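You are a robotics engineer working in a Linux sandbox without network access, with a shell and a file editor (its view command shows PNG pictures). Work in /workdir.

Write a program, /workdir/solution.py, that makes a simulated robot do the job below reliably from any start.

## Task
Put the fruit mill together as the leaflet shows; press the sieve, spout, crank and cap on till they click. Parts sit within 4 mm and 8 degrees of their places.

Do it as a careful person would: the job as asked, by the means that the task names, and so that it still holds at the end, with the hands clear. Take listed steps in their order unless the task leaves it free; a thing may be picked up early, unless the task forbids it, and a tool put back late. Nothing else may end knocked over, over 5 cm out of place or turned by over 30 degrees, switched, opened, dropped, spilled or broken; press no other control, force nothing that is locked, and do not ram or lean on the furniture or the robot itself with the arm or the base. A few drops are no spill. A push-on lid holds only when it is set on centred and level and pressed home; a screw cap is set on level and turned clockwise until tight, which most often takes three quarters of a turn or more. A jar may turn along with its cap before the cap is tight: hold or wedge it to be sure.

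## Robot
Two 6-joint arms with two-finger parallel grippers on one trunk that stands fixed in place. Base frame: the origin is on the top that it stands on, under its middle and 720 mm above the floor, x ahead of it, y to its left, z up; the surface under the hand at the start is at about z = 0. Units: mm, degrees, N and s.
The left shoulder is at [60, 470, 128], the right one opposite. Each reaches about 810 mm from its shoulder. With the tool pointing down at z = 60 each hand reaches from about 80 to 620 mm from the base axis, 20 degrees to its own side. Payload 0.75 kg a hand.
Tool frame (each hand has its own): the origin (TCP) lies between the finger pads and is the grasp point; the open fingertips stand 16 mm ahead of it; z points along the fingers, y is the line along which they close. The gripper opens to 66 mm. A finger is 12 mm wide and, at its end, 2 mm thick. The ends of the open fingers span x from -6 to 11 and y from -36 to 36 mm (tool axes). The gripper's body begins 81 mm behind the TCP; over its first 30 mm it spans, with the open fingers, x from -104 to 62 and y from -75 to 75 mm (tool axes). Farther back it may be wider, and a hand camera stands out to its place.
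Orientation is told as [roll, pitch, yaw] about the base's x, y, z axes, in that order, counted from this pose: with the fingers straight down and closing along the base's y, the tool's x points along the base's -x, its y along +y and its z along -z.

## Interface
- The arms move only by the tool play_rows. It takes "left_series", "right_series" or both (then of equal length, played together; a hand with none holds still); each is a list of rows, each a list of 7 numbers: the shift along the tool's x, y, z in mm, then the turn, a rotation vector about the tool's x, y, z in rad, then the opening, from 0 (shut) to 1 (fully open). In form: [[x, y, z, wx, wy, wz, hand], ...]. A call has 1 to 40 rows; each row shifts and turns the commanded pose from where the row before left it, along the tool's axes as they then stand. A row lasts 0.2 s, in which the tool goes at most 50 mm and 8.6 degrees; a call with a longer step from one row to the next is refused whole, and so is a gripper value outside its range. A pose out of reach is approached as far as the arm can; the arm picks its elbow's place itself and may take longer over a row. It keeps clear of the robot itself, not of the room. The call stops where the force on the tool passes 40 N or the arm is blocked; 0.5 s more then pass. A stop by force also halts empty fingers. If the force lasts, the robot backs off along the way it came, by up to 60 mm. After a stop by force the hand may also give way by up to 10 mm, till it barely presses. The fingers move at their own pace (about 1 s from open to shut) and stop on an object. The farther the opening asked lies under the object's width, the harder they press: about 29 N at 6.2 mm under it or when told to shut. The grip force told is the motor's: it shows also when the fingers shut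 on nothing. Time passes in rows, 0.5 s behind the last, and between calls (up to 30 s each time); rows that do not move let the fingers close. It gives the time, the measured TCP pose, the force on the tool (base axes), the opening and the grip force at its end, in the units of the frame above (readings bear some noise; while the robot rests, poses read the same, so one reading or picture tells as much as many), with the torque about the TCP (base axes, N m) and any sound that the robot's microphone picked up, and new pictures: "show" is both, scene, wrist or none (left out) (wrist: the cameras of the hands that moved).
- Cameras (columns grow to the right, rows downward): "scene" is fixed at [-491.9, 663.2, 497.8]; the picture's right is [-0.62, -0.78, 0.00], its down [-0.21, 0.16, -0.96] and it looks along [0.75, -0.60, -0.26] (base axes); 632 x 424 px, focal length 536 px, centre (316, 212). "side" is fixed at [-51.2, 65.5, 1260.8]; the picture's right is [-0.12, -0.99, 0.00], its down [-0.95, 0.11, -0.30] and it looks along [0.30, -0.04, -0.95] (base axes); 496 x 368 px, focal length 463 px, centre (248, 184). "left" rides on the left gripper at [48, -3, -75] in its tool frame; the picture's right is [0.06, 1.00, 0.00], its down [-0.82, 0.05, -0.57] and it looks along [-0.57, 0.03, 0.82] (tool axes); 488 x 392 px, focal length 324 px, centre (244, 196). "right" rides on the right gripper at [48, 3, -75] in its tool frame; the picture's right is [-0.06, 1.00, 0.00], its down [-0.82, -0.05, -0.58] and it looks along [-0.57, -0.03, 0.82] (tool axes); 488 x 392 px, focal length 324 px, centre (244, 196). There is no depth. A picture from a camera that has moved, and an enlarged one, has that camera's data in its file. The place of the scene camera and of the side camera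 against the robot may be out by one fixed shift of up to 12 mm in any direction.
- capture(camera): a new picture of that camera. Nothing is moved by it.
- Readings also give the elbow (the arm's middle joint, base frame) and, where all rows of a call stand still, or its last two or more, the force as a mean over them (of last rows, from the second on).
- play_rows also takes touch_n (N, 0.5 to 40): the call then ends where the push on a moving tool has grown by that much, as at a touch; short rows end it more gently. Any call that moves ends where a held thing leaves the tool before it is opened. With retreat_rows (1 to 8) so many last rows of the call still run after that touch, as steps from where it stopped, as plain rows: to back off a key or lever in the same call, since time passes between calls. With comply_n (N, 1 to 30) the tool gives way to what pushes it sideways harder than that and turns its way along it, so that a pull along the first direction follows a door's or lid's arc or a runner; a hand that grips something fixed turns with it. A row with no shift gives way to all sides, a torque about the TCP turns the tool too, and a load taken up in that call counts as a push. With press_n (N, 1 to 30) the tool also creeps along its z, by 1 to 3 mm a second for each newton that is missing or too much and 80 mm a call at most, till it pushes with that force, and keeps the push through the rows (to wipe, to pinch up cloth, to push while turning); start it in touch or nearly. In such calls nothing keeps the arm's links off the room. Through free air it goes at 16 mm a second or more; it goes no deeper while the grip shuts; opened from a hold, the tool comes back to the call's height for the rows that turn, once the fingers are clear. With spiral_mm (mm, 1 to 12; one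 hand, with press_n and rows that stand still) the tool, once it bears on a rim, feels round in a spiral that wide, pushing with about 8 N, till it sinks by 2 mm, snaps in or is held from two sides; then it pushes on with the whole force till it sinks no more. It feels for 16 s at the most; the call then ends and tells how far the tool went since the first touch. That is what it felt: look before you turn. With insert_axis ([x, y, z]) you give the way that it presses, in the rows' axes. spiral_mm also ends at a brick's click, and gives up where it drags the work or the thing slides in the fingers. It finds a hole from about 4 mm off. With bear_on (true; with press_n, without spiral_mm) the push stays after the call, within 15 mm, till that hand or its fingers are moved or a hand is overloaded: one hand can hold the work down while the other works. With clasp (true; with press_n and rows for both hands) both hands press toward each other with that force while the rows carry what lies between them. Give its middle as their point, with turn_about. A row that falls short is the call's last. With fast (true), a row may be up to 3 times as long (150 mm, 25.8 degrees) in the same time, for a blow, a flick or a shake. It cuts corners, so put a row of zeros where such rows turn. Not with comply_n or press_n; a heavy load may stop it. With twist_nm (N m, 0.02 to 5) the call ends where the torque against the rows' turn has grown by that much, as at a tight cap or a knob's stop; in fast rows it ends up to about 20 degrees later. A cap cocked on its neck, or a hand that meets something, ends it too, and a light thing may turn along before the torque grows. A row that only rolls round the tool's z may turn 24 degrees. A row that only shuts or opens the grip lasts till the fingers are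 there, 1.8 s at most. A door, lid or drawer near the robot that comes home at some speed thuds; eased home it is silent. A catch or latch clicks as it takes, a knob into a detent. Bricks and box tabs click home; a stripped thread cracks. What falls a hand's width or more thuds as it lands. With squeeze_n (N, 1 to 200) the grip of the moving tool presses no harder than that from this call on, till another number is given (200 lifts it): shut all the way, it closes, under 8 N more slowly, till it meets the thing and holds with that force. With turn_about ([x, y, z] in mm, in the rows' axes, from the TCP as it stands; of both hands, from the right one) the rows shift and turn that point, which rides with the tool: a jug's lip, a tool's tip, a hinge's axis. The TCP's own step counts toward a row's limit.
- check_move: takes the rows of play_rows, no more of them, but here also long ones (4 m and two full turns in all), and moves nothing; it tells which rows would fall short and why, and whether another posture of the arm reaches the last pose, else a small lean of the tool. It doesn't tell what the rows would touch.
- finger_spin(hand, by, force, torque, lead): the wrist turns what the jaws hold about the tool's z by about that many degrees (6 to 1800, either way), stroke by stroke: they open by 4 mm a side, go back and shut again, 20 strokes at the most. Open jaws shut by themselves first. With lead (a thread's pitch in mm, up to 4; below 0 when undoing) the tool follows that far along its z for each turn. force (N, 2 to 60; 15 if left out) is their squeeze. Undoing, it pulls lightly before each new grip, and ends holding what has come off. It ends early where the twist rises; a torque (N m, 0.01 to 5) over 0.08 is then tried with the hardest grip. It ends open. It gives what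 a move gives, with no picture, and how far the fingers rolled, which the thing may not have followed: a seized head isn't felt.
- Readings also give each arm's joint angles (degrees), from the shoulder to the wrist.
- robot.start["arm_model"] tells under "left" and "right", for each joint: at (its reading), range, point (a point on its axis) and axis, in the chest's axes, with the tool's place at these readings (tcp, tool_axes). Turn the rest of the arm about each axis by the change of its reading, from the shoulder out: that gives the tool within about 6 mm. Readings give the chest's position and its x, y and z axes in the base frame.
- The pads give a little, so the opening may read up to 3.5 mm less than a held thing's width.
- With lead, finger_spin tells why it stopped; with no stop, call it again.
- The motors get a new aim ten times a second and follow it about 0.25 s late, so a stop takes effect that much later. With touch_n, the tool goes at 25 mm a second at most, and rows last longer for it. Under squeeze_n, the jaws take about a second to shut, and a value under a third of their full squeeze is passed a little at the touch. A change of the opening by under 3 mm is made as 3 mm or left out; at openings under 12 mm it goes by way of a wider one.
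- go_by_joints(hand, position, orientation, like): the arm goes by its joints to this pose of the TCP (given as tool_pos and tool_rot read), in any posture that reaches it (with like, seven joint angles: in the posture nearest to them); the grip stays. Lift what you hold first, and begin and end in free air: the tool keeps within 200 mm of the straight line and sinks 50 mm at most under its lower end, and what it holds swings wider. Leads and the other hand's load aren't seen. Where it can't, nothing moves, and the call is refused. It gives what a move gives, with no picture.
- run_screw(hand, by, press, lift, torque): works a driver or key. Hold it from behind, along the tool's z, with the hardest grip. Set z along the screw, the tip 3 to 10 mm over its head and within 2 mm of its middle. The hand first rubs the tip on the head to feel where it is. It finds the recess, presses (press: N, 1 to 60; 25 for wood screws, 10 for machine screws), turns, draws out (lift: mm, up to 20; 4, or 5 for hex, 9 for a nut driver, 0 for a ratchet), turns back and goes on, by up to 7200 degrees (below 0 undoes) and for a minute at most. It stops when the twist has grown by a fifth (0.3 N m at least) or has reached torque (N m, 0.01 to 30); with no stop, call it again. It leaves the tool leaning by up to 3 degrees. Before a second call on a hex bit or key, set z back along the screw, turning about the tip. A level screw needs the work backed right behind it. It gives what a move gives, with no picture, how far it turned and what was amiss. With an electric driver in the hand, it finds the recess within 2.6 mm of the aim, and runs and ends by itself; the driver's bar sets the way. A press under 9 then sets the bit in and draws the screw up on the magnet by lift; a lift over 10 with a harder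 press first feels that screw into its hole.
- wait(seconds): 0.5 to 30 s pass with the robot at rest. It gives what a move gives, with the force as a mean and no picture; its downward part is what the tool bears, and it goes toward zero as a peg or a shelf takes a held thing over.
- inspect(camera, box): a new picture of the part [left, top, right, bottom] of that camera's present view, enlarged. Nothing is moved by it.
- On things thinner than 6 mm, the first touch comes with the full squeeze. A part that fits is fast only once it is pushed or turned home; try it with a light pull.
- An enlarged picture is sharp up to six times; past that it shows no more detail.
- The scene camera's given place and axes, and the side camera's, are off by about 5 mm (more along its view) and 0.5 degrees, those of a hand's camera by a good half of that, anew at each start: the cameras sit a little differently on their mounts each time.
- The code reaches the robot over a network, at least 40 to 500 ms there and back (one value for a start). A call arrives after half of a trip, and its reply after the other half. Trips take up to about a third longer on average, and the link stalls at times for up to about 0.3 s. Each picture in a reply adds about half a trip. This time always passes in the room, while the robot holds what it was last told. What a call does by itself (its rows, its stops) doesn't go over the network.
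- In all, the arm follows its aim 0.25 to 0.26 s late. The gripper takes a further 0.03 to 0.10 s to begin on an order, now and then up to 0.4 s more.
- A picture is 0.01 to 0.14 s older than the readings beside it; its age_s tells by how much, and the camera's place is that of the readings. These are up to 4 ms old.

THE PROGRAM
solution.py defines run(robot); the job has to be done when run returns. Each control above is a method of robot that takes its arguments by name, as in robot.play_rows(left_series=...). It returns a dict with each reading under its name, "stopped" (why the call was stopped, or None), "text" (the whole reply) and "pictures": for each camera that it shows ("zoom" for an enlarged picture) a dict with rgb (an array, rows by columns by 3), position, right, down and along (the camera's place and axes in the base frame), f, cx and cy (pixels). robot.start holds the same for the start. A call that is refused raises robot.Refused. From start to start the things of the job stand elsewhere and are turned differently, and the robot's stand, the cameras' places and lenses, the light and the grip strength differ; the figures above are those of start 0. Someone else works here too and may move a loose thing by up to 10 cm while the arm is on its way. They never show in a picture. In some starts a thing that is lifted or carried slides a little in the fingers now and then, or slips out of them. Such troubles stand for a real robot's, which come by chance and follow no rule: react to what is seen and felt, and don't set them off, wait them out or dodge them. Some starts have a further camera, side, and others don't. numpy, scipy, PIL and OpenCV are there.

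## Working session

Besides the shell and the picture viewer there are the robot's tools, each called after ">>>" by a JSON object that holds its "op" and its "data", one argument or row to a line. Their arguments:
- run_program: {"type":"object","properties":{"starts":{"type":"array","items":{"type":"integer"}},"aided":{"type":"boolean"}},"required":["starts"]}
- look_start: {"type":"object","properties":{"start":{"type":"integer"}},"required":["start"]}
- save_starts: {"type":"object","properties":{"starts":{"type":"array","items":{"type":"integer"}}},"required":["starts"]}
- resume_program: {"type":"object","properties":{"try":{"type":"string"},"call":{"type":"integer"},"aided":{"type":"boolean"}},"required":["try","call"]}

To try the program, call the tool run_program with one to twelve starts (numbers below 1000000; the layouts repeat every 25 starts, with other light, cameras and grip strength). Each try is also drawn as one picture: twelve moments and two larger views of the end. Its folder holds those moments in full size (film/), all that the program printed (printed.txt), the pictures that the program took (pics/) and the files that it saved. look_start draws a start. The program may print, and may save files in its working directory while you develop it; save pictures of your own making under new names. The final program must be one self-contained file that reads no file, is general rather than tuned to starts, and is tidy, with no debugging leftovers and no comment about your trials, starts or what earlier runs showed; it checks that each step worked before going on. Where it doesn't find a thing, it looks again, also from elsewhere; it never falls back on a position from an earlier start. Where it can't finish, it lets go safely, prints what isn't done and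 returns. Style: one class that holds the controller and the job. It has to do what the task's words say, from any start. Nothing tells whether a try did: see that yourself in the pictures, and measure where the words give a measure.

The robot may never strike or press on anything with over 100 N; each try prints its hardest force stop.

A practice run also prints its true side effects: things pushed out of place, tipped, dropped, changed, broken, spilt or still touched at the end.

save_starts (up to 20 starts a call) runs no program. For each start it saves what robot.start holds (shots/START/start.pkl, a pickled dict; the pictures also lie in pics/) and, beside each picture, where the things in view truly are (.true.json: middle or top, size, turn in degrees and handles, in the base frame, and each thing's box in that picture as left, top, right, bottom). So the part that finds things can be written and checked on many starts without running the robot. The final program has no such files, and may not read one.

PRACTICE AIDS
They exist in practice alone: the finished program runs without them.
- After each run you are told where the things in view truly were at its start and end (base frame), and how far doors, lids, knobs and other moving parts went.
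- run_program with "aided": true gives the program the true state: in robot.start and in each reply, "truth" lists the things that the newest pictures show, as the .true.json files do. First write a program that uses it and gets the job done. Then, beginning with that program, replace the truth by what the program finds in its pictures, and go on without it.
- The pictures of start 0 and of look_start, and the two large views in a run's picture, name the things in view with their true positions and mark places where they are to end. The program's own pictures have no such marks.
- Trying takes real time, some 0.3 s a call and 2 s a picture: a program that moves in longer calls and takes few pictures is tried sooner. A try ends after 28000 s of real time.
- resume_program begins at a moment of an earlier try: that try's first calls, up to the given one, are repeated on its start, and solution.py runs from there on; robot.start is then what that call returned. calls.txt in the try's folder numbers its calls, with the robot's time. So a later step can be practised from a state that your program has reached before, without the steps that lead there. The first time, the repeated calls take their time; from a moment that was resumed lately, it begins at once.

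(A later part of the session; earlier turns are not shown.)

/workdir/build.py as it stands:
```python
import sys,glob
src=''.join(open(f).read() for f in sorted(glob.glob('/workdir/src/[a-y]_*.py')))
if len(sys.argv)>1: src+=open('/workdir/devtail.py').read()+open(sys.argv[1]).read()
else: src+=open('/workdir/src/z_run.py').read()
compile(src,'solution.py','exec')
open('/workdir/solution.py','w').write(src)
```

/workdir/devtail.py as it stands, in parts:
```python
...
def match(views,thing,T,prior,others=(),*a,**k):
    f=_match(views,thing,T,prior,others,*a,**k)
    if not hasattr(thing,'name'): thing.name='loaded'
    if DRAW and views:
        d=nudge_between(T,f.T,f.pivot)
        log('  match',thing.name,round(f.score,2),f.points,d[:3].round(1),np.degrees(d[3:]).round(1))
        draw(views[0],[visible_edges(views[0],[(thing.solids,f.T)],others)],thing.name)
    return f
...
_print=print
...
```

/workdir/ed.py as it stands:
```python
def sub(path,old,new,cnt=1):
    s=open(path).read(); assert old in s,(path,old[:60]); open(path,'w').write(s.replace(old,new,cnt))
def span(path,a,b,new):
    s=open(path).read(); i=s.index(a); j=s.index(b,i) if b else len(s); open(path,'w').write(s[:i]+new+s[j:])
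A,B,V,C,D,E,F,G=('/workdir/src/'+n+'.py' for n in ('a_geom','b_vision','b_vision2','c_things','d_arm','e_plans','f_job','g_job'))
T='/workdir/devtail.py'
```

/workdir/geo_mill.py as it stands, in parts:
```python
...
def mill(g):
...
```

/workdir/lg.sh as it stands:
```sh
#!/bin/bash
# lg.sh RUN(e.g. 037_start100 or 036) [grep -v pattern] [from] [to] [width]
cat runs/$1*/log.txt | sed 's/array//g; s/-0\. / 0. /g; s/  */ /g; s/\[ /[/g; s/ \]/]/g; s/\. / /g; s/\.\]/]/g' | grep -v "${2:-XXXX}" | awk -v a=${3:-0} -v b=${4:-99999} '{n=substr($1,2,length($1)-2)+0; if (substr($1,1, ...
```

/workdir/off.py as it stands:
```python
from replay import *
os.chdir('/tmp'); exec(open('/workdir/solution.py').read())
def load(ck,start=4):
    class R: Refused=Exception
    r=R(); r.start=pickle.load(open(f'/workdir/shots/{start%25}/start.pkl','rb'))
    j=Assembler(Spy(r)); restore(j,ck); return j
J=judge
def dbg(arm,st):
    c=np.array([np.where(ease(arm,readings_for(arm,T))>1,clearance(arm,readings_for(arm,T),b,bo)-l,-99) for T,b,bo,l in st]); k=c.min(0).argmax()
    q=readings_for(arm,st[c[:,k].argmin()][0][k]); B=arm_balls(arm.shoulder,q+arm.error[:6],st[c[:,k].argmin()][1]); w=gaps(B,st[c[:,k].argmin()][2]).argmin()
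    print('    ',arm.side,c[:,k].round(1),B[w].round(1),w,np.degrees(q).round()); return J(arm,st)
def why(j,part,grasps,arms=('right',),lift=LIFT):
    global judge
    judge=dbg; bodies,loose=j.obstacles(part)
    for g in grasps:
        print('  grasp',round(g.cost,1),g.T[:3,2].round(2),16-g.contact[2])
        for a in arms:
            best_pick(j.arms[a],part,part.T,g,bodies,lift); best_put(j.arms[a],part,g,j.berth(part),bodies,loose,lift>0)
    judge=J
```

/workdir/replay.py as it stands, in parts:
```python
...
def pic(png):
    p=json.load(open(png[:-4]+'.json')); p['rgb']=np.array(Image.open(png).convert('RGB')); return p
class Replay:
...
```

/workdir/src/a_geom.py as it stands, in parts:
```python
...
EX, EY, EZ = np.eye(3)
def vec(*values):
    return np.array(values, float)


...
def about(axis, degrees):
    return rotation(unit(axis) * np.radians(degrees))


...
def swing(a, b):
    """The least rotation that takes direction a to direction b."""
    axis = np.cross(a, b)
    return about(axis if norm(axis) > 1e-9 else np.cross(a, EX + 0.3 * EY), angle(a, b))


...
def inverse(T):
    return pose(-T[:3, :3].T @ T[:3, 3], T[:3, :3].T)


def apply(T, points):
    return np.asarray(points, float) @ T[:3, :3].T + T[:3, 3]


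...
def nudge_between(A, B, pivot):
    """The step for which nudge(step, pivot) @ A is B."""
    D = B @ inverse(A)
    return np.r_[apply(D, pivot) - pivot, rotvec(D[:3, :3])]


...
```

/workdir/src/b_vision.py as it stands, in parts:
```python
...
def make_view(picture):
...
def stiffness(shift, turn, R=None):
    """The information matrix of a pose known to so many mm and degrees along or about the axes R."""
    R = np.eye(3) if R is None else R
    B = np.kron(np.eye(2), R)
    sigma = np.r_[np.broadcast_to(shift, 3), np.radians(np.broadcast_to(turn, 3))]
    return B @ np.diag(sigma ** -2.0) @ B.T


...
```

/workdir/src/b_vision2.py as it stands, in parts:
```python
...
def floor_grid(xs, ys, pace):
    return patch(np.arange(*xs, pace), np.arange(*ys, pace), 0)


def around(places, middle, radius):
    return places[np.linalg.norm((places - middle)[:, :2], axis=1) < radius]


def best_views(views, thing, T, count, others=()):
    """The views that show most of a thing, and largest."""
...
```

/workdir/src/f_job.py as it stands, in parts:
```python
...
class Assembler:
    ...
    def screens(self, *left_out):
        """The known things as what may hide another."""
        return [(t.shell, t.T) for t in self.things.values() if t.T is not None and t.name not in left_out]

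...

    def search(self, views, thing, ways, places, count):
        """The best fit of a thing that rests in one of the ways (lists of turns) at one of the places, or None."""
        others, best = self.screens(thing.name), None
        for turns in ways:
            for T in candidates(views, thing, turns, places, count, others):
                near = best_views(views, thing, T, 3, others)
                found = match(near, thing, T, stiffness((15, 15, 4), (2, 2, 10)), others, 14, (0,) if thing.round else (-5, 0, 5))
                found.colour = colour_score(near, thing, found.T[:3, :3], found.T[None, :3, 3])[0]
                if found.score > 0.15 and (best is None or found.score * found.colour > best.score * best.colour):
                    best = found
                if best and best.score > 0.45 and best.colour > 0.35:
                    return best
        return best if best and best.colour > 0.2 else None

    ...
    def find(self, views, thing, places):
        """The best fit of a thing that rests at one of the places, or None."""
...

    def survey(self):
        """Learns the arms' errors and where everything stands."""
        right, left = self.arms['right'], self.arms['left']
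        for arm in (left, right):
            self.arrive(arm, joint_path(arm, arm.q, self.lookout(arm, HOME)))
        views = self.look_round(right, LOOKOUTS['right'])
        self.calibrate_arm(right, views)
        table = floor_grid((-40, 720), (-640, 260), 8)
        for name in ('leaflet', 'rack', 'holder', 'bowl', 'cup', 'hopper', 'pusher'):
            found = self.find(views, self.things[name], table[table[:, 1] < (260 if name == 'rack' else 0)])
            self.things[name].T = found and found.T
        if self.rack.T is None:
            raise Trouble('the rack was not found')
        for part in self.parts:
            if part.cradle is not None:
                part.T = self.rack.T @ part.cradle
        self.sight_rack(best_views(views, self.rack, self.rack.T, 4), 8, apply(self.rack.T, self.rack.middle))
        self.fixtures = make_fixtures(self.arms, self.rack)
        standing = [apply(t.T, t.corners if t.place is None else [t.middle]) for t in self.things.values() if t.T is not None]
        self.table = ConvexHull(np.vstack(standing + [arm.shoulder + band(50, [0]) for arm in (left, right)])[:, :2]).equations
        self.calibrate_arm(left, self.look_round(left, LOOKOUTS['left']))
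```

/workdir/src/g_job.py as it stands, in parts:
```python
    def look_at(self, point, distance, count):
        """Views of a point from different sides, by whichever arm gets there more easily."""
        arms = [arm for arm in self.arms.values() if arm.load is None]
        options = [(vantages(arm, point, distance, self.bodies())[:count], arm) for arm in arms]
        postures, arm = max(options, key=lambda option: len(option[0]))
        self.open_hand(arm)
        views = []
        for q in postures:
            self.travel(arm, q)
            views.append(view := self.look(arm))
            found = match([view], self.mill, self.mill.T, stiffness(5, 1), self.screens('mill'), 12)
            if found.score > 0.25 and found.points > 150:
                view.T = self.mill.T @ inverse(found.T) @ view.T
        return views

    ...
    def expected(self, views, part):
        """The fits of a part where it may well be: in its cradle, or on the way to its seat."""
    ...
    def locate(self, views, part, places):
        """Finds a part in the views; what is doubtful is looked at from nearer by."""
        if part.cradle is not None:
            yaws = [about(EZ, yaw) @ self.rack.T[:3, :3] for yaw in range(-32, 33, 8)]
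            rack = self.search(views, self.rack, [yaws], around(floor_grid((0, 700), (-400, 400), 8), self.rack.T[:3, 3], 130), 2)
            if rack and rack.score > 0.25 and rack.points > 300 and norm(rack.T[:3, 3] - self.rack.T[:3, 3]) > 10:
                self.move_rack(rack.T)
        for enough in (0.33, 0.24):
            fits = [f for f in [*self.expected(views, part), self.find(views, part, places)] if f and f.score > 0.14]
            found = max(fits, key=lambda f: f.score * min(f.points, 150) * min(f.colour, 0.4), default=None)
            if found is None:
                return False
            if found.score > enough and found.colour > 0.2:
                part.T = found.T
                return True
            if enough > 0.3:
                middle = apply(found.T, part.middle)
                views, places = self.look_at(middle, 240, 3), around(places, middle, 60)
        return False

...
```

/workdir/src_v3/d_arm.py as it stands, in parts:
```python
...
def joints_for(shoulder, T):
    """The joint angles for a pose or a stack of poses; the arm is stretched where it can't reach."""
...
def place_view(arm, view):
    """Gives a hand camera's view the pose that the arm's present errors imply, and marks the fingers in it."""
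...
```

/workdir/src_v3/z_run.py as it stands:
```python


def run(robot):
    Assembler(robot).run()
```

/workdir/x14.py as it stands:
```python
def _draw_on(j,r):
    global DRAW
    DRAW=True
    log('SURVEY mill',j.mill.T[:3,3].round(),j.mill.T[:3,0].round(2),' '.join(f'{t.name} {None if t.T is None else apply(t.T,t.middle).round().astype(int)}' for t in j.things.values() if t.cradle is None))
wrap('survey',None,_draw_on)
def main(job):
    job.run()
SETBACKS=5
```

View /workdir/pics/m.png

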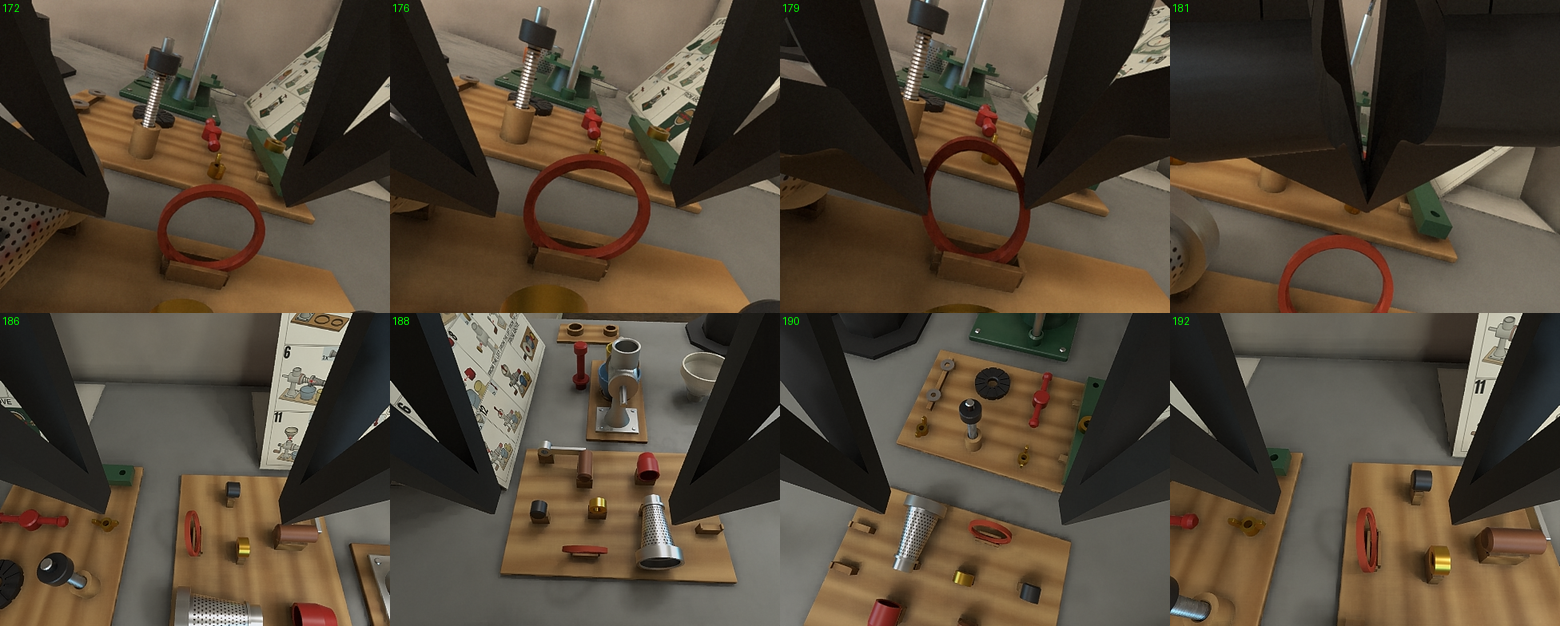

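```bash
cd /workdir && cat src/b_vision2.py; grep -l "left the tool" runs/0[34]*/log.txt | tr '\n' ' '; sed -n 120,213p src/b_vision.py
```

```text
def match(views, thing, T, prior, others=(), reach=0, rolls=(0,), scales=(1,), pivot=None):
    """Lays a thing, thought to be at T, on its edges. Reach: how many pixels off it may be."""
    pivot = apply(T, thing.middle) if pivot is None else pivot
    edges = [visible_edges(v, [(thing.solids, T)], others) for v in views]
    found = Bag(T=T, score=0.0, points=0, H=np.zeros((6, 6)), pivot=pivot)
    if sum(len(e.P) for e in edges) < 25:
        return found
    M = np.eye(4)
    if reach:
        few = [thin(e, 300) for e in edges]
        best = int(np.argmax([len(e.P) * v.f / norm(pivot - v.T[:3, 3]) for v, e in zip(views, edges)]))
        starts = [M] + slide_over(views[best], edges[best], reach, rolls, scales,
                                  lambda shifts: tinted(views[best], thing, T, others, shifts))
        ends = [settle(views, few, prior, pivot, start, (7, 4, 3))[0] for start in starts]
        M = max(ends, key=lambda M: sum(backing(v, e, M, 1.5) @ e.W for v, e in zip(views, few))
                * (0.1 + min(tinted(views[best], thing, M @ T, others), 0.6)))
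    for reaches in ((5, 3), (3, 2)):
        edges = [thin(visible_edges(v, [(thing.solids, M @ T)], others), 700) for v in views]
        back = inverse(M)
        edges = [Bag(P=apply(back, e.P), D=e.D @ back[:3, :3].T, W=e.W) for e in edges]
        M, found.H = settle(views, edges, prior, pivot, M, reaches)
    found.T, found.pivot, found.points = M @ T, apply(M, pivot), sum(len(e.P) for e in edges)
    found.score = sum(backing(v, e, M) @ e.W for v, e in zip(views, edges)) / (sum(e.W.sum() for e in edges) + 8)
    return found


# Against the table's colour: the mean and spread of log(r / g) and log(b / g), and the range of log(g).
TINTS = dict(blue=(-0.3, 0.14, 0.25, 0.12, -9, 9), yellow=(0.16, 0.1, -1.1, 0.33, -9, 9), red=(0.95, 0.3, -0.06, 0.14, -9, 9),
             wood=(0.24, 0.08, -0.38, 0.1, -9, 9), white=(0, 0.06, -0.04, 0.07, 0.04, 9), steel=(0, 0.08, 0, 0.1, -9, 9),
             brass=(0.27, 0.12, -0.85, 0.25, -9, 9), rust=(0.75, 0.22, -0.25, 0.15, -9, 9),
             brown=(0.45, 0.13, -0.25, 0.12, -9, 9), black=(0, 0.15, 0, 0.18, -9, -0.55))
OPPOSITES = dict(bare='wood', dull='white')


def table_tone(views, places):
    """The logarithm of the table's colour, from the commonest grey at these places."""
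    found = []
    for view in views:
        uv, depth = project(view, places)
        found.append(np.log(sample(view.smooth, uv[None])[0][in_picture(view, uv, depth)] + 8))
    found = np.vstack(found)
    hue = found[:, ::2] - found[:, 1:2]
    centre = vec(0.03, -0.1)
    for width in (0.25, 0.15, 0.1, 0.07, 0.07):
        weight = np.exp(-dots(hue - centre, hue - centre) / width ** 2) * (found[:, 1] > np.log(60))
        centre = weight @ hue / (weight.sum() + 1e-9)
    return np.r_[centre[0], 0, centre[1]] + np.median(found[weight >= 0.5 * weight.max(), 1])


def tint_map(view, name):
    """How much each pixel looks like the tint, from 0 to 1."""
    if name in OPPOSITES:
        return 1 - tint_map(view, OPPOSITES[name])
    if name not in view.maps:
        r, g, b = np.moveaxis(np.log(view.smooth + 8) - view.tone.astype(np.float32), -1, 0)
        a0, sa, b0, sb, low, high = TINTS[name]
        like = np.exp(-(((r - g - a0) / sa) ** 2 + ((b - g - b0) / sb) ** 2) ** 2 / 12)
        like *= np.clip(0.5 + np.minimum(g - low, high - g) / 0.2, 0, 1)
        view.maps[name] = cv2.GaussianBlur(like.astype(np.float32), (0, 0), 1.0)
    return view.maps[name]


def shown_at(views, middles, radius, others):
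    """For each view, the indices of the places that it shows."""
    shown = []
    for view in views:
        uv, depth = project(view, middles)
        margin = view.f * radius / np.maximum(depth, 50)
        near = np.flatnonzero((depth > 0) & (abs(uv - view.centre) < view.size / 2 + margin[:, None]).all(1))
        shown.append(near[~concealed(others, middles[near], view.T[:3, 3])])
    return shown


def mean_over(views, shown, places, marks, value):
    """For each place, the mean of value(view, points, pixels) over marks and views; near views count most."""
    total, count = np.zeros(len(places)), np.zeros(len(places))
    for view, near in zip(views, shown):
        if len(near):
            points = places[near, None] + marks
            uv, depth = project(view, points)
            weight = in_picture(view, uv, depth) * np.minimum(view.f / np.maximum(depth, 50), 1.0) ** 2
            total[near] += dots(value(view, points, uv), weight)
            count[near] += weight.sum(1)
    return total / (count + 0.07 * len(marks))


def colour_score(views, thing, R, places, shown=None):
    """How well the pictures' colours fit the thing, turned by R, at each of the places (0 to 1)."""
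    shown = shown or [np.arange(len(places))] * len(views)

    def likeness(name, marks):
        return mean_over(views, shown, places, marks, lambda view, _, uv: sample(tint_map(view, name), uv))

    scores = [0.05 + 0.95 * likeness(name, marks @ R.T) for name, marks in thing.colours.items()]
    score = np.prod(scores, 0) ** (1 / len(scores))
    if thing.halo:
        score *= 1 - 0.8 * likeness(next(iter(thing.colours)), R @ thing.middle + band(thing.radius + 15, [0], 12))
    return score


def tinted(view, thing, T, others, shifts=None):
    """How much a part's place in the view, or each shift of it, shows its chief colour (1 where that tells nothing)."""
    if getattr(thing, 'place', None) is None or 'white' in thing.colours:
        return 1.0
    name, marks = next(iter(thing.colours.items()))
    points = apply(T, marks)
    uv, depth = project(view, points)
    uv = uv[in_picture(view, uv, depth) & ~concealed(view.hand + list(others), points, view.T[:3, 3])]
    if len(uv) < 3:
        return 1.0
    if shifts is None:
        return sample(tint_map(view, name), uv[None]).mean()
    return sample(tint_map(view, name), uv + shifts[:, None]).mean(1)


def edge_score(views, thing, R, places, shown):
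    """How well the edges that the thing shows from above fit the pictures, at each of the places."""
    P, D, W, _, _ = all_edges([(thing.solids, pose(R=R))], 900 * EZ)
    keep = np.flatnonzero((W > 0.5) & (abs(D[:, 2]) < 0.9))
    keep = keep[~concealed([(thing.solids, pose(R=R))], P[keep] + EZ, 900 * EZ)]
    keep = keep[np.linspace(0, len(keep) - 1, 40).astype(int)]

    def nearness(view, points, uv):
        run = project(view, points + D[keep])[0] - uv
        facing = np.round(np.arctan2(-run[..., 0], run[..., 1]) * 12 / np.pi).astype(int) % 12
        at = np.clip(uv + 0.5, 0, view.size - 1).astype(int)
        return edge_maps(view, 3)[facing, at[..., 1], at[..., 0]]

    return mean_over(views, shown, places, P[keep], nearness).clip(0)


def candidates(views, thing, turns, places, count, others=(), by_edges=True):
    """The poses, resting on the table, that fit the pictures best."""
    offsets = [-EZ * (thing.corners @ R[2]).min() - vec(1, 1, 0) * (R @ thing.middle) for R in turns]
    name, marks = next(iter(thing.colours.items()))
    spread = np.vstack([marks @ R.T + offset for R, offset in zip(turns, offsets)])
    blur = Bag(colours={name: spread[::len(spread) // 30 + 1]}, middle=spread.mean(0), radius=thing.radius, halo=thing.halo)
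    rough = colour_score(views, blur, np.eye(3), places, shown_at(views, places + blur.middle, thing.radius, others))
    places = places[np.argsort(-rough)[:700]]
    shown = shown_at(views, places + blur.middle, thing.radius, others)
    poses, scores = [], []
    for R, offset in zip(turns, offsets):
        score = colour_score(views, thing, R, places + offset, shown)
        if by_edges:
            score *= 0.03 + edge_score(views, thing, R, places + offset, shown)
        for k in peaks(score, places, 0.5 * thing.radius, count):
            poses.append(pose(places[k] + offset, R))
            scores.append(score[k])
    ends = np.array([np.r_[apply(T, thing.middle), thing.radius * T[:3, 2], thing.radius * T[:3, 0] * (not thing.round)]
                     for T in poses])
    return [poses[k] for k in peaks(scores, ends, 0.5 * thing.radius, count)]


def floor_grid(xs, ys, pace):
    return patch(np.arange(*xs, pace), np.arange(*ys, pace), 0)


def around(places, middle, radius):
    return places[np.linalg.norm((places - middle)[:, :2], axis=1) < radius]


def best_views(views, thing, T, count, others=()):
    """The views that show most of a thing, and largest."""
    points, worth = apply(T, thing.corners[::len(thing.corners) // 40 + 1]), []
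    for view in views:
        uv, depth = project(view, points)
        shown = in_picture(view, uv, depth) & ~concealed(others, points, view.T[:3, 3])
        worth.append(shown.mean() ** 2 * view.f / max(depth.mean(), 100))
    return [views[k] for k in np.argsort(worth)[::-1][:count] if worth[k] > 0.15 * max(worth)]
runs/035_start4/log.txt runs/038_start101/log.txt runs/039_start103/log.txt runs/039_start106/log.txt runs/042_start106/log.txt runs/046_start110/log.txt         for view, e in zip(views, edges):
            if len(e.P):
                uv, n, _ = in_plane(view, apply(M, e.P), e.D @ M[:3, :3].T)
                lines.append((view, e, uv, n) + edge_marks(view, uv, n, reach))
        for spread in (0.7 * reach, 0.5 * reach, 0.4 * reach):
            data, pull = np.zeros((6, 6)), np.zeros(6)
            centre = apply(M, pivot)
            for view, e, uv, n, offset, merit in lines:
                P = apply(M, e.P)
                now, _, gain = in_plane(view, P, e.D @ M[:3, :3].T)
                miss, trust = weigh(offset - dots(now - uv, n)[:, None], merit, spread)
                J = np.c_[gain, cross(P - centre, gain)]
                Jw = J.T * (trust * e.W / (0.6 + spread) ** 2)
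                data += Jw @ J
                pull += Jw @ miss
            step = np.linalg.solve(data + prior, pull - prior @ nudge_between(np.eye(4), M, pivot))
            M = nudge(step, centre) @ M
    return M, data


def backing(view, e, M=None, spread=1.0):
    """How well the picture bears out each edge point, from 0 to 1."""
    if not len(e.P):
        return np.zeros(0)
    M = np.eye(4) if M is None else M
    uv, n, _ = in_plane(view, apply(M, e.P), e.D @ M[:3, :3].T)
    return weigh(*edge_marks(view, uv, n, 2 * spread), spread)[1] * in_picture(view, uv, np.full(len(uv), 99), 1)


def edge_maps(view, blur):
    """For 12 directions, how near each pixel is to an edge that faces that way."""
    if blur not in view.maps:
        gx, gy = (cv2.GaussianBlur(g, (0, 0), 0.6) for g in (view.gx, view.gy))
        xx, yy, xy = dots(gx, gx), dots(gy, gy), dots(gx, gy)
        disc = cv2.getStructuringElement(cv2.MORPH_ELLIPSE, (2 * blur + 1,) * 2)
        maps = []
        for a in np.arange(12) * np.pi / 12:
            c, s = np.float32(np.cos(a)), np.float32(np.sin(a))
            across = np.maximum(c * c * xx + 2 * c * s * xy + s * s * yy, 0)
            merit = across / (across + 8 * np.maximum(xx + yy - across, 0) + np.float32(4 * view.floor ** 2))
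            merit = cv2.GaussianBlur(cv2.dilate(cv2.GaussianBlur(merit, (0, 0), 0.8), disc), (0, 0), 0.3 + 0.5 * blur)
            maps.append(merit - 0.7 * cv2.blur(merit, (15 + 8 * blur,) * 2))
        maps = np.array(maps)
        if view.mask is not None:
            maps[:, view.mask] = 0
        maps[:, [0, -1]] = maps[:, :, [0, -1]] = 0
        view.maps[blur] = maps
    return view.maps[blur]


def map_score(view, uv, n, weights, blur):
    """The sum of the edge maps under sets of points (the last but one axis of uv counts the points)."""
    facing = np.round(np.arctan2(n[..., 1], n[..., 0]) * 12 / np.pi).astype(int) % 12
    at = np.clip(uv + 0.5, 0, view.size - 1).astype(int)
    return edge_maps(view, blur)[facing, at[..., 1], at[..., 0]] @ weights


def thin(e, count):
    keep = np.unique(np.linspace(0, len(e.P) - 1, min(count, len(e.P))).astype(int))
    return Bag(**{k: v[keep] for k, v in vars(e).items()})


def peaks(scores, places, apart, count):
    """The indices of the best scores that lie apart from each other."""
    scores, found = np.array(scores, float), []
    while len(found) < count and np.isfinite(scores.max()):
        found.append(int(scores.argmax()))
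        scores[np.linalg.norm(places - places[found[-1]], axis=1) < apart] = -np.inf
    return found


def slide_over(view, e, reach, rolls, scales, tint, count=4):
    """Motions of the edges, as the camera sees them, that bring them near the picture's edges and their own colour."""
    e = thin(e, 260)
    uv, n, _ = in_plane(view, e.P, e.D)
    middle, eye = e.P.mean(0), view.T[:3, 3]
    centre = project(view, middle)[0]
    pace = 2 if reach < 30 else 3
    grid = np.mgrid[-reach:reach + 1:pace, -reach:reach + 1:pace].reshape(2, -1).T.astype(float)
    grid = grid[np.linalg.norm(grid, axis=1) <= reach + 1]
    cases = [(roll, scale) for roll in rolls for scale in scales]
    scores = []
    for roll, scale in cases:
        R = about(EZ, roll)[:2, :2]
        scores.append(map_score(view, (centre + scale * (uv - centre) @ R.T) + grid[:, None], n @ R.T, e.W, pace - 1))
    scores = np.clip(scores, 0, None) * (0.1 + np.minimum(tint(grid), 0.6))
    motions = []
    for k in peaks(scores.max(0), grid, 2.6 * pace, count):
        roll, scale = cases[scores[:, k].argmax()]
        sight = unit(middle - eye)
        closer = nudge(np.r_[(middle - eye) * (1 / scale - 1), sight * np.radians(roll)], middle)
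        R = swing(sight, rays(view, centre + grid[k]))
        motions.append(pose(eye - R @ eye, R) @ closer)
    return motions
```

```bash
cd /workdir && for f in runs/03[5-9]*/log.txt runs/04*/log.txt; do grep -a -e "left the tool" -e " cost .* g" -e "thud" $f | awk -v f=$f '/cost/{p=$2; next} {print f, p, substr($0,1,90)}'; done | sed 's/runs.//; s/.log.txt//; s/REPLY//'
```

```text
035_start4 cap: [437]  stopped in row 7 (left hand): the held thing left the tool; the commanded pose
038_start101 crank: [392]  stopped in row 6 (left hand): the held thing left the tool; the commanded pose
038_start101 crank: [392] TROUBLE the left arm was stopped: stopped in row 6 (left hand): the held thing left 
039_start103 seal: [202]  stopped in row 7 (right hand): the held thing left the tool; the commanded pos
039_start103 seal: [202] TROUBLE the right arm was stopped: stopped in row 7 (right hand): the held thing lef
039_start103 seal: [226]  stopped in row 9 (right hand): the held thing left the tool; the commanded pos
039_start103 seal: [226] TROUBLE the right arm was stopped: stopped in row 9 (right hand): the held thing lef
039_start103 seal: [249]  stopped in row 9 (right hand): the held thing left the tool; the commanded pos
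039_start103 seal: [249] TROUBLE the right arm was stopped: stopped in row 9 (right hand): the held thing lef
039_start106 seal: [194]  stopped in row 9 (right hand): the held thing left the tool; the commanded pos
039_start106 seal: [194] TROUBLE the right arm was stopped: stopped in row 9 (right hand): the held thing lef
039_start106 seal: [217]  stopped in row 9 (right hand): the held thing left the tool; the commanded pos
039_start106 seal: [217] TROUBLE the right arm was stopped: stopped in row 9 (right hand): the held thing lef
042_start106 seal: [194]  stopped in row 10 (right hand): the held thing left the tool; the commanded po
042_start106 seal: [194] TROUBLE the right arm was stopped: stopped in row 10 (right hand): the held thing le
042_start106 seal: [217]  stopped in row 11 (right hand): the held thing left the tool; the commanded po
042_start106 seal: [217] TROUBLE the right arm was stopped: stopped in row 11 (right hand): the held thing le
042_start106 seal: [238]  stopped in row 10 (right hand): the held thing left the tool; the commanded po
042_start106 seal: [238] TROUBLE the right arm was stopped: stopped in row 10 (right hand): the held thing le
043_start115 hopper: [59]  None heard: thud
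046_start110 seal: [178]  stopped in row 6 (right hand): the held thing left the tool; the commanded pos
```

```bash
cd /workdir && cat replay.py; ls runs/046_start110/pics | head -5; ls runs/046_start110 | grep -v "^o_" | tr '\n' ' '; sed -n 1,75p src/a_geom.py | grep -A1 "^def " | grep -v "^--"
```

```text
import pickle,sys,os,json,glob,numpy as np
from PIL import Image
sys.path.insert(0,'/workdir')
def pic(png):
    p=json.load(open(png[:-4]+'.json')); p['rgb']=np.array(Image.open(png).convert('RGB')); return p
class Replay:
    class Refused(Exception): pass
    def __init__(s,run):
        s.run=glob.glob(f'/workdir/runs/{run}_*' if '_' not in run else f'/workdir/runs/{run}')[0]
        s.rec=pickle.load(open(s.run+'/rec.pkl','rb')); s.k=0
        n=sum(r[1]=='capture' for r in s.rec); s.pics=sorted(glob.glob(s.run+'/pics/*.png'),key=lambda f:int(f.split('/')[-1].split('_')[0]))[-n:]
        s.pic_of=dict(zip([r[0] for r in s.rec if r[1]=='capture'],s.pics))
        n=int(s.run.split('start')[-1])
        f=s.run+'/start.pkl'
        s.start=pickle.load(open(f if os.path.exists(f) else f'/workdir/shots/{n}/start.pkl','rb'))
    def __getattr__(s,name):
        def f(**kw):
            n,k,a,r=s.rec[s.k]; s.k+=1
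            assert k==name,('diverged',n,k,name)
            r=dict(r)
            if k=='capture': r['pictures']={a['camera']:pic(s.pic_of[n])}
            return r
        return f
000_left.json
000_left.png
000_right.json
000_right.png
000_scene.json
calls.txt ck_auger.pkl ck_bowl.pkl ck_cap.pkl ck_collar.pkl ck_crank.pkl ck_cup.pkl ck_hopper.pkl ck_pusher.pkl ck_seal.pkl ck_sieve.pkl ck_spout.pkl ck_survey.pkl ck_trouble181.pkl ck_trouble248.pkl ck_trouble519.pkl film film.png log.txt pics printed.txt rec.pkl solution.py start.pkl def vec(*values):
    return np.array(values, float)
def unit(v):
    v = np.asarray(v, float)
def norm(v):
    return float(np.linalg.norm(v))
def rotation(rotvec):
    return cv2.Rodrigues(np.asarray(rotvec, float))[0]
def rotvec(R):
    return Rotation.from_matrix(R).as_rotvec()
def about(axis, degrees):
    return rotation(unit(axis) * np.radians(degrees))
def angle(a, b):
    return float(np.degrees(np.arctan2(norm(np.cross(a, b)), np.dot(a, b))))
def swing(a, b):
    """The least rotation that takes direction a to direction b."""
def pose(p=(0, 0, 0), R=None):
    T = np.eye(4)
def inverse(T):
    return pose(-T[:3, :3].T @ T[:3, 3], T[:3, :3].T)
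def apply(T, points):
    return np.asarray(points, float) @ T[:3, :3].T + T[:3, 3]
def nudge(step, pivot):
    """The motion that turns by step[3:] (rad) about pivot and shifts by step[:3]."""
def nudge_between(A, B, pivot):
    """The step for which nudge(step, pivot) @ A is B."""
```

```bash
cd /workdir && python3 - <<'E'
from ed import *
sub(F,'''    def search(self, views, thing, ways, places, count):
        """The best fit of a thing that rests in one of the ways (lists of turns) at one of the places, or None."""
''','''    def search(self, views, thing, ways, places, count, priors=(stiffness((15, 15, 4), (2, 2, 10)),)):
        """The best fit of a thing that rests in one of the ways (lists of turns) at one of the places, or None."""
''')
sub(F,'''                near = best_views(views, thing, T, 3, others)
                found = match(near, thing, T, stiffness((15, 15, 4), (2, 2, 10)), others, 14, (0,) if thing.round else (-5, 0, 5))
''','''                near = best_views(views, thing, T, 3, others)
                for prior in priors:
                    found = match(near, thing, T, prior, others, 14, (0,) if thing.round else (-5, 0, 5))
                    T = found.T
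''')
sub(F,'''    def survey(self):''','''    def find_askew(self, views, part, places):
        """The best fit of a part that leans or hangs on something, in any attitude and at any height, or None."""
        axes = [about(EZ, 137.5 * k) @ vec(np.sqrt(1 - z * z), 0, z) for k, z in enumerate(np.linspace(-0.99, 0.99, 70))]
        turns = [swing(EZ, axis) @ about(EZ, spin) for axis in axes for spin in (range(0, 360, 45) if part.keyed else [0])]
        places = np.vstack([places + z * EZ for z in range(2, 120, 8)])
        return self.search(views, part, [turns], places, 6, [stiffness(12, 15)] * 2)

    def survey(self):''')
sub(G,'''            fits = [f for f in [*self.expected(views, part), self.find(views, part, places)] if f and f.score > 0.14]
            found = max(fits, key=lambda f: f.score * min(f.points, 150) * min(f.colour, 0.4), default=None)
''','''            found = best_of([*self.expected(views, part), self.find(views, part, places)])
            if found is None or found.score < 0.33:
                askew = self.find_askew(views, part, places)
                if askew is not None:
                    askew.score -= 0.05
                found = best_of([found, askew])
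''')
sub(G,'''        for enough in (0.33, 0.24):
''','''
        def best_of(fits):
            return max((f for f in fits if f and f.score > 0.14), default=None,
                       key=lambda f: f.score * min(f.points, 150) * min(f.colour, 0.4))

        for enough in (0.33, 0.24):
''')
E
python3 build.py x14.py
cat > t40.py <<'E'
exec(open('/workdir/off.py').read())
def views_of(j,run,calls):
    R=Replay(run); out=[]
    for n,k,a,r in R.rec:
        if k=='capture' and n in calls:
            arm=j.arms[a['camera']]; v=make_view(pic(R.pic_of[n])); v.side,v.gap,v.tone=arm.side,r[arm.side+'_finger_gap'],j.tones[arm.side]
            v.q=joints_for(arm.shoulder,v.T@inverse(arm.mount)); place_view(arm,v); out.append(v)
    return out
if __name__=='__main__':
    j=load('/workdir/runs/046_start110/ck_trouble181.pkl',10); p=j.things['seal']
    for calls in ((186,188,190),(192,194,195,196,197)):
        vs=views_of(j,'046_start110',calls); t=time.time()
        f=j.find_askew(vs,p,around(floor_grid((-40,760),(-720,300),6),vec(397,119,0),170))
        _print(len(vs),f and (f.score,f.points,f.colour,apply(f.T,p.middle),f.T[:3,2]),time.time()-t)
E
python3 t40.py
```

```text
Traceback (most recent call last):
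  File "/workdir/t40.py", line 12, in <module>
    vs=views_of(j,'046_start110',calls); t=time.time()
  File "/workdir/t40.py", line 6, in views_of
    arm=j.arms[a['camera']]; v=make_view(pic(R.pic_of[n])); v.side,v.gap,v.tone=arm.side,r[arm.side+'_finger_gap'],j.tones[arm.side]
                                                                                         ~^^^^^^^^^^^^^^^^^^^^^^^^
KeyError: 'left_finger_gap'
```

```bash
cd /workdir && sed -i "s/r\[arm.side+'_finger_gap'\]/r.get(arm.side+'_finger_gap',66.0)/" t40.py && python3 t40.py
```

```text
Traceback (most recent call last):
  File "/workdir/t40.py", line 13, in <module>
    f=j.find_askew(vs,p,around(floor_grid((-40,760),(-720,300),6),vec(397,119,0),170))
  File "<string>", line 1558, in find_askew
  File "<string>", line 1521, in search
  File "<string>", line 596, in candidates
  File "<string>", line 552, in colour_score
  File "<string>", line 550, in likeness
  File "<string>", line 540, in mean_over
  File "<string>", line 550, in <lambda>
  File "<string>", line 321, in sample
cv2.error: OpenCV(4.12.0) /io/opencv/modules/imgproc/src/imgwarp.cpp:1713: error: (-215:Assertion failed) dst.cols < SHRT_MAX && dst.rows < SHRT_MAX && src.cols < SHRT_MAX && src.rows < SHRT_MAX in function 'remap'
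```

```bash
cd /workdir && grep -n -A8 "^def sample" src/b_vision.py
```

```text
76:def sample(image, points):
77-    points = points.astype(np.float32)
78-    return cv2.remap(image, points[..., 0], points[..., 1], cv2.INTER_LINEAR, borderMode=cv2.BORDER_REPLICATE)
79-
80-
81-def edge_marks(view, uv, n, reach, count=4):
82-    """Along each normal, the offsets and merits (0 to 1) of the best edges that run the same way."""
83-    steps = np.arange(-np.ceil(reach) - 1, np.ceil(reach) + 1.01, 0.5)
84-    line = uv[:, None] + steps[:, None] * n[:, None]
```

```bash
cd /workdir && python3 - <<'E'
from ed import *
sub(B,'''    points = points.astype(np.float32)
    return cv2.remap(image, points[..., 0], points[..., 1], cv2.INTER_LINEAR, borderMode=cv2.BORDER_REPLICATE)
''','''    """The image's values at a table of points."""
    batches = [points[k:k + 30000].astype(np.float32) for k in range(0, len(points), 30000)]
    return np.concatenate([cv2.remap(image, batch[..., 0], batch[..., 1], cv2.INTER_LINEAR, borderMode=cv2.BORDER_REPLICATE)
                           for batch in batches])
''')
E
python3 build.py x14.py; python3 t40.py
```

```text
3 (np.float64(0.3335719843574158), 585, np.float64(0.8444388821254462), array([404.67, 128.96,  38.77]), array([-0.03,  0.96, -0.28])) 3.283719539642334
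3 (np.float64(0.2833568221246183), 613, np.float64(0.6710852106039724), array([403.88, 134.53,  38.51]), array([ 0.02, -1.  ,  0.05])) 3.068366765975952
```

```bash
cd /workdir && python3 - <<'E'
from ed import *
sub(G,'''            found = best_of([*self.expected(views, part), self.find(views, part, places)])
            if found is None or found.score < 0.33:
                askew = self.find_askew(views, part, places)
                if askew is not None:
                    askew.score -= 0.05
                found = best_of([found, askew])
''','''            found = best_of([*self.expected(views, part), self.find(views, part, places)])
            if found is None or found.score < 0.33:
                askew = self.find_askew(views, part, places)
                if askew and askew.score > (found.score if found else 0.14) + 0.04:
                    found = best_of([found, askew])
''')
sub(G,'''            found = match([view], self.mill, self.mill.T, stiffness(5, 1), self.screens('mill'), 12)
            if found.score > 0.25 and found.points > 150:
                view.T = self.mill.T @ inverse(found.T) @ view.T
''','''            for mark in (self.mill, self.rack):
                found = match([view], mark, mark.T, stiffness(5, 1), self.screens(mark.name), 12)
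                if found.score > 0.25 and found.points > 150:
                    view.T = mark.T @ inverse(found.T) @ view.T
                    break
''')
E
python3 build.py x14.py
cat > t41.py <<'E'
exec(open('/workdir/t40.py').read().split("if __name__")[0])
j=load('/workdir/runs/046_start110/ck_trouble181.pkl',10); p=j.things['seal']
for calls in ((186,188,190),(192,194,195,196,197)):
    vs=views_of(j,'046_start110',calls); t=time.time()
    for view in vs:
        for mark in (j.mill,j.rack):
            found = match([view], mark, mark.T, stiffness(5, 1), j.screens(mark.name), 12)
            _print(mark.name,round(found.score,2),found.points,nudge_between(mark.T,found.T,vec(404,130,39))[:3])
            if found.score > 0.25 and found.points > 150:
                view.T = mark.T @ inverse(found.T) @ view.T
                break
    f=j.find_askew(vs,p,around(floor_grid((-40,760),(-720,300),6),vec(397,119,0),170))
    _print(len(vs),f and (f.score,f.points,f.colour,apply(f.T,p.middle),f.T[:3,2]),time.time()-t)
E
python3 t41.py
```

```text
mill 0.63 127 [ 1.   -0.17  2.94]
rack 0.54 244 [10.95  1.18  1.82]
mill 0.55 700 [-0.31  1.56  1.11]
mill 0.0 0 [0. 0. 0.]
rack 0.48 309 [11.32  4.03  0.01]
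3 (np.float64(0.4203288430721566), 520, np.float64(0.8378721851465204), array([393.33, 127.57,  36.98]), array([-0.02,  0.97, -0.25])) 3.5326762199401855
mill 0.0 0 [0. 0. 0.]
rack 0.5 195 [10.08  1.75  2.2 ]
mill 0.63 425 [-0.57  1.77  0.39]
mill 0.0 0 [0. 0. 0.]
rack 0.41 147 [10.19  2.    3.3 ]
3 (np.float64(0.27097356768184033), 598, np.float64(0.6235769722353195), array([403.21, 133.26,  40.81]), array([ 0.04, -1.  ,  0.06])) 3.010437250137329
```

```bash
cd /workdir && sed -i 's/if found.score > 0.25 and found.points > 150:/if found.score > 0.25 and found.points > 100:/' src/g_job.py && python3 build.py x14.py && ./lg.sh 046_start110 "tint" 491 552 150 | grep -v "match mill\|match auger" | cut -c1-150
```

```text
[491] match crank 0.58 110 [-1.2 0.2 -0.6] [-0.4 2.5 -0.2]
[491] SITS crank True [0.9 0.6 2.5] True
[491] checkpoint crank
[491] cap: left cost 11.7 g1.2 w21.2 d2.5 pick z[0 -0.2 -1] x[0 1 -0.2] put z[0.3 -0.3 -0.9] x[0.1 1 -0.2]
[492] grip 39.2 -> 39.1 0.1
[495] match loaded 0.45 256 [-3 -4.1 7.6] [0 0.2 -0.2]
[495] match cap 0.5 103 [0.1 0.2 0.3] [1.2 0 0]
[498] approach 1.7/-0.7 1.5/1.6 0.6/0.2
[499] match loaded 0.48 245 [0 0.2 0.4] [0.1 0.1 0.1]
[499] match cap 0.6 101 [0 0.5 0.5] [1.3 0 -0.3]
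[500] approach 0.1/0.5
[501] grip 0 -> 20.4 32.9
[502] match cap 0.55 81 [0 0.8 0.7] [-2.5 0 0.1]
[504] match cap 0.58 80 [0 -0.1 0] [-0.3 0 0]
[504] PUT cap final
[506] match cap 0.47 81 [0 0 -0] [0.2 0 0.1]
[506] to go 35.1
[508] approach 7.0/-0.7 0.7/-0.2
[509] match cap 0.52 81 [0 0 0] [0.1 0 0]
[509] to go 20.9
[510] approach 0.5/-0.1
[512] match cap 0.54 80 [0 0 0] [-2.6 0 -1.5]
[512] to go 12.5
[515] approach 0.4/0.9 1.1/-1.1 0.2/0.1
[517] match cap 0.51 79 [-0.1 0.1 0.3] [-8.6 -0.1 -3.5]
[517] to go 10.2
[519] approach 1.6/-0.8 0.2/-0.1
[519] TROUBLE a pose is beyond the left arm
[519] checkpoint trouble519
[520] grip 0 -> 20.4 32.9
[521] match cap 0.47 79 [0 0 -0] [0 0 -0.2]
[522] PUT cap final
[522] RESTATE [-0.2 -2.3 1.7 0.2 -1.3 -0.4] False
[523] restated [0 -0.6 0.1 0.1 0 -0.1]
[525] match cap 0.56 79 [0 0 -0] [-0.1 0 -0.1]
[525] to go 41.3
[526] approach 0.2/0.1
[527] match cap 0.54 79 [0 0 -0] [0.1 0 0]
[527] to go 20.6
[531] approach 1.0/-0.4 1.3/0.5 0.9/0.1 0.2/-0.5
[533] match cap 0.55 79 [0 0 -0.1] [0 0 -0]
[533] to go 10.9
[536] approach 0.9/-0.0 0.9/0.5 0.6/0.1
[538] match cap 0.52 79 [-0.1 0.1 0.1] [-0.1 0 -0.1]
[538] to go 7.9
[538] engaged 12.2 at [-7.9 0 0] rot [-0.1 0.1 0.1] aim [4.3 -0.8 9.9] F [-17 -6 -3] gap 20.4
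[547] REPLY None heard: snap
[548] press 22 23 -5 23 7 -4 2 23 -1! 4 side [0.21 12] drag 47
[548] after at [-1.8 -1.3 0.1] rot [0.3 0.2 -0.2] aim [0.9 0 15.7] F [-4 -2 -0] gap 20.4
[548] seated at [-1.7 -1.3 0.1] rot [0.3 0.3 -0.1] aim [0.9 0 15.7] F [-4 -2 -0] gap 20.4
[549] grip 28.2 -> 28.6 0.0
[551] grip 66.0 -> 65.6 0.1
[552] match cap 0.54 95 [-0.1 0.1 1.8] [-0.1 0.9 0]
[552] SITS cap True [2.2 2.7 0.3] True
[552] checkpoint cap
[552] hopper: right cost 0.7 g0.0 w3.6 d7.5 pick z[0 0 -1] x[1 0 0] put z[0 0 -1] x[0.3 0.9 0]
```

>>> {"op": "run_program", "data": {
  "starts": [104,111,113,114,117,120,121,123,125,126,127,128]
}}

```text
start 104: the simulator could not run this start; take another

start 111: the simulator could not run this start; take another

start 113: the simulator could not run this start; take another

start 114: the simulator could not run this start; take another

start 117: the simulator could not run this start; take another

start 120: the program ran to its end; ended at 1021 s after 435 calls; force stops 0; side effects: none; picture: runs/047_start120/film.png
truly, at the start (base frame, mm): pulp bowl middle [159.0, -222.0, 24.0], turned -130.0 degrees; peel cup middle [397.0, -213.0, 26.0], turned 11.0 degrees; auger middle [175.0, 96.0, 40.0], turned -105.0 degrees; mill seal middle [355.0, 141.0, 40.0], turned -22.0 degrees; brass collar middle [331.0, 89.0, 40.0], turned -134.0 degrees; hopper middle [493.0, -452.0, 37.0], turned 124.0 degrees; pusher middle [137.0, -322.0, 49.0], turned -18.0 degrees; cone sieve middle [262.0, 132.0, 40.0], turned 79.0 degrees; peel spout middle [245.0, 33.0, 40.0], turned 79.0 degrees; crank middle [370.0, 7.0, 41.0], turned -10.0 degrees; crank cap middle [411.0, 86.0, 40.0], turned 84.0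 degrees; leaflet middle [583.0, 552.0, 133.0], turned -90.0 degrees; press handle middle [365.0, 362.0, 17.0], turned -90.0 degrees; cross beam middle [440.0, 322.0, 31.0], turned -90.0 degrees; drain disc middle [280.0, 372.0, 13.0], turned -90.0 degrees; spindle middle [285.0, 257.0, 65.0], turned -90.0 degrees
truly, at the end (base frame, mm): pulp bowl middle [306.0, -214.0, 32.0], turned 125.0 degrees; peel cup middle [305.0, -291.0, 34.0], turned 151.0 degrees; auger middle [305.0, -156.0, 104.0], turned 180.0 degrees; mill seal middle [305.0, -167.0, 104.0], turned -87.0 degrees; brass collar middle [305.0, -94.0, 104.0], turned -180.0 degrees; hopper middle [304.0, -136.0, 168.0], turned -65.0 degrees; pusher middle [303.0, -137.0, 186.0], turned -48.0 degrees; cone sieve middle [305.0, -214.0, 105.0], turned 179.0 degrees; peel spout middle [305.0, -264.0, 105.0], turned 3.0 degrees; crank middle [307.0, -56.0, 72.0], turned -178.0 degrees; crank cap middle [305.0, -63.0, 104.0], turned -15.0 degrees; spindle middle [285.0, 257.0, 65.0], turned -90.0 degrees; drain disc middle [280.0, 372.0, 13.0], turned -90.0 degrees; press handle middle [365.0, 362.0, 17.0], turned -90.0 degrees; hopper holder middle [375.0, -455.0, 11.0], turned -90.0 degrees; parts board middle [317.0, 322.0, 20.0], turned -90.0 degrees
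The mill is put together.
calls 435 real 1234

start 121: the simulator could not run this start; take another

start 123: the simulator could not run this start; take another

start 125: the simulator could not run this start; take another

start 126: the simulator could not run this start; take another

start 127: the program ran to its end; ended at 1260 s after 499 calls; force stops 0; side effects: none; picture: runs/047_start127/film.png
truly, at the start (base frame, mm): pulp bowl middle [240.0, -186.0, 24.0], turned 175.0 degrees; peel cup middle [260.0, -396.0, 26.0], turned -135.0 degrees; auger middle [145.0, -4.0, 40.0], turned -85.0 degrees; mill seal middle [298.0, 101.0, 40.0], turned -2.0 degrees; brass collar middle [294.0, 44.0, 40.0], turned -113.0 degrees; hopper middle [524.0, -531.0, 37.0], turned 33.0 degrees; pusher middle [181.0, -358.0, 49.0], turned -162.0 degrees; cone sieve middle [214.0, 61.0, 40.0], turned 99.0 degrees; peel spout middle [233.0, -39.0, 40.0], turned 99.0 degrees; crank middle [359.0, -19.0, 41.0], turned 11.0 degrees; crank cap middle [371.0, 69.0, 40.0], turned 104.0 degrees; drain disc middle [330.0, 322.0, 13.0], turned -90.0 degrees; spindle middle [335.0, 207.0, 65.0], turned -90.0 degrees; press handle middle [415.0, 312.0, 17.0], turned -90.0 degrees; press basket middle [295.0, 687.0, 38.0], turned -90.0 degrees; washer middle [245.0, 267.0, 19.0], turned -90.0 degrees
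truly, at the end (base frame, mm): pulp bowl middle [355.0, -266.0, 32.0], turned -141.0 degrees; peel cup middle [356.0, -342.0, 34.0], turned -76.0 degrees; auger middle [355.0, -206.0, 104.0], turned -180.0 degrees; mill seal middle [355.0, -217.0, 104.0], turned -180.0 degrees; brass collar middle [355.0, -144.0, 104.0], turned 180.0 degrees; hopper middle [356.0, -185.0, 168.0], turned 49.0 degrees; pusher middle [356.0, -185.0, 186.0], turned -23.0 degrees; cone sieve middle [355.0, -264.0, 105.0], turned 0.0 degrees; peel spout middle [355.0, -314.0, 105.0], turned 88.0 degrees; crank middle [356.0, -106.0, 72.0], turned -176.0 degrees; crank cap middle [355.0, -113.0, 104.0], turned 0.0 degrees; drain disc middle [330.0, 322.0, 13.0], turned -90.0 degrees; hopper holder middle [425.0, -505.0, 11.0], turned -90.0 degrees; spindle middle [335.0, 207.0, 65.0], turned -90.0 degrees; press handle middle [415.0, 312.0, 17.0], turned -90.0 degrees; washer middle [245.0, 267.0, 19.0], turned -90.0 degrees
The mill is put together.
calls 499 real 1347

start 128: the simulator could not run this start; take another
```

```bash
cd /workdir; ls -d runs/047*; free -m; df -h /workdir /tmp | cat; for d in runs/047*; do echo $d $(ls $d | wc -l) $(tail -1 $d/log.txt 2>/dev/null | cut -c1-80); done; cat /sys/fs/cgroup/memory.max /sys/fs/cgroup/memory.peak /sys/fs/cgroup/memory.events 2>/dev/null; du -sh runs
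```

```text
runs/047_start104
runs/047_start111
runs/047_start113
runs/047_start114
runs/047_start117
runs/047_start120
runs/047_start121
runs/047_start123
runs/047_start125
runs/047_start126
runs/047_start127
runs/047_start128
               total        used        free      shared  buff/cache   available
Mem:            3984         356        3595          13         257        3628
Swap:              0           0           0
Filesystem      Size  Used Avail Use% Mounted on
/dev/vda        252G  5.0G   77G   7% /
/dev/vda        252G  5.0G   77G   7% /
runs/047_start104 5
runs/047_start111 5 [22] restated [-0. -0.3 -0.1 0.1 0.1 0.1]
runs/047_start113 5 [3] restated [-0.1 0. -0.3 0.1 0. -0.1]
runs/047_start114 5
runs/047_start117 5
runs/047_start120 228 [433] SITS pusher True [0.6 1.8 0.3] False
runs/047_start121 5
runs/047_start123 5 [20] restated [-0.1 -0.6 -0.1 -0. 0.2 -0.1]
runs/047_start125 5
runs/047_start126 5
runs/047_start127 250 [497] SITS pusher True [-0.2 1.5 0.2] False
runs/047_start128 5
3.4G	runs
```

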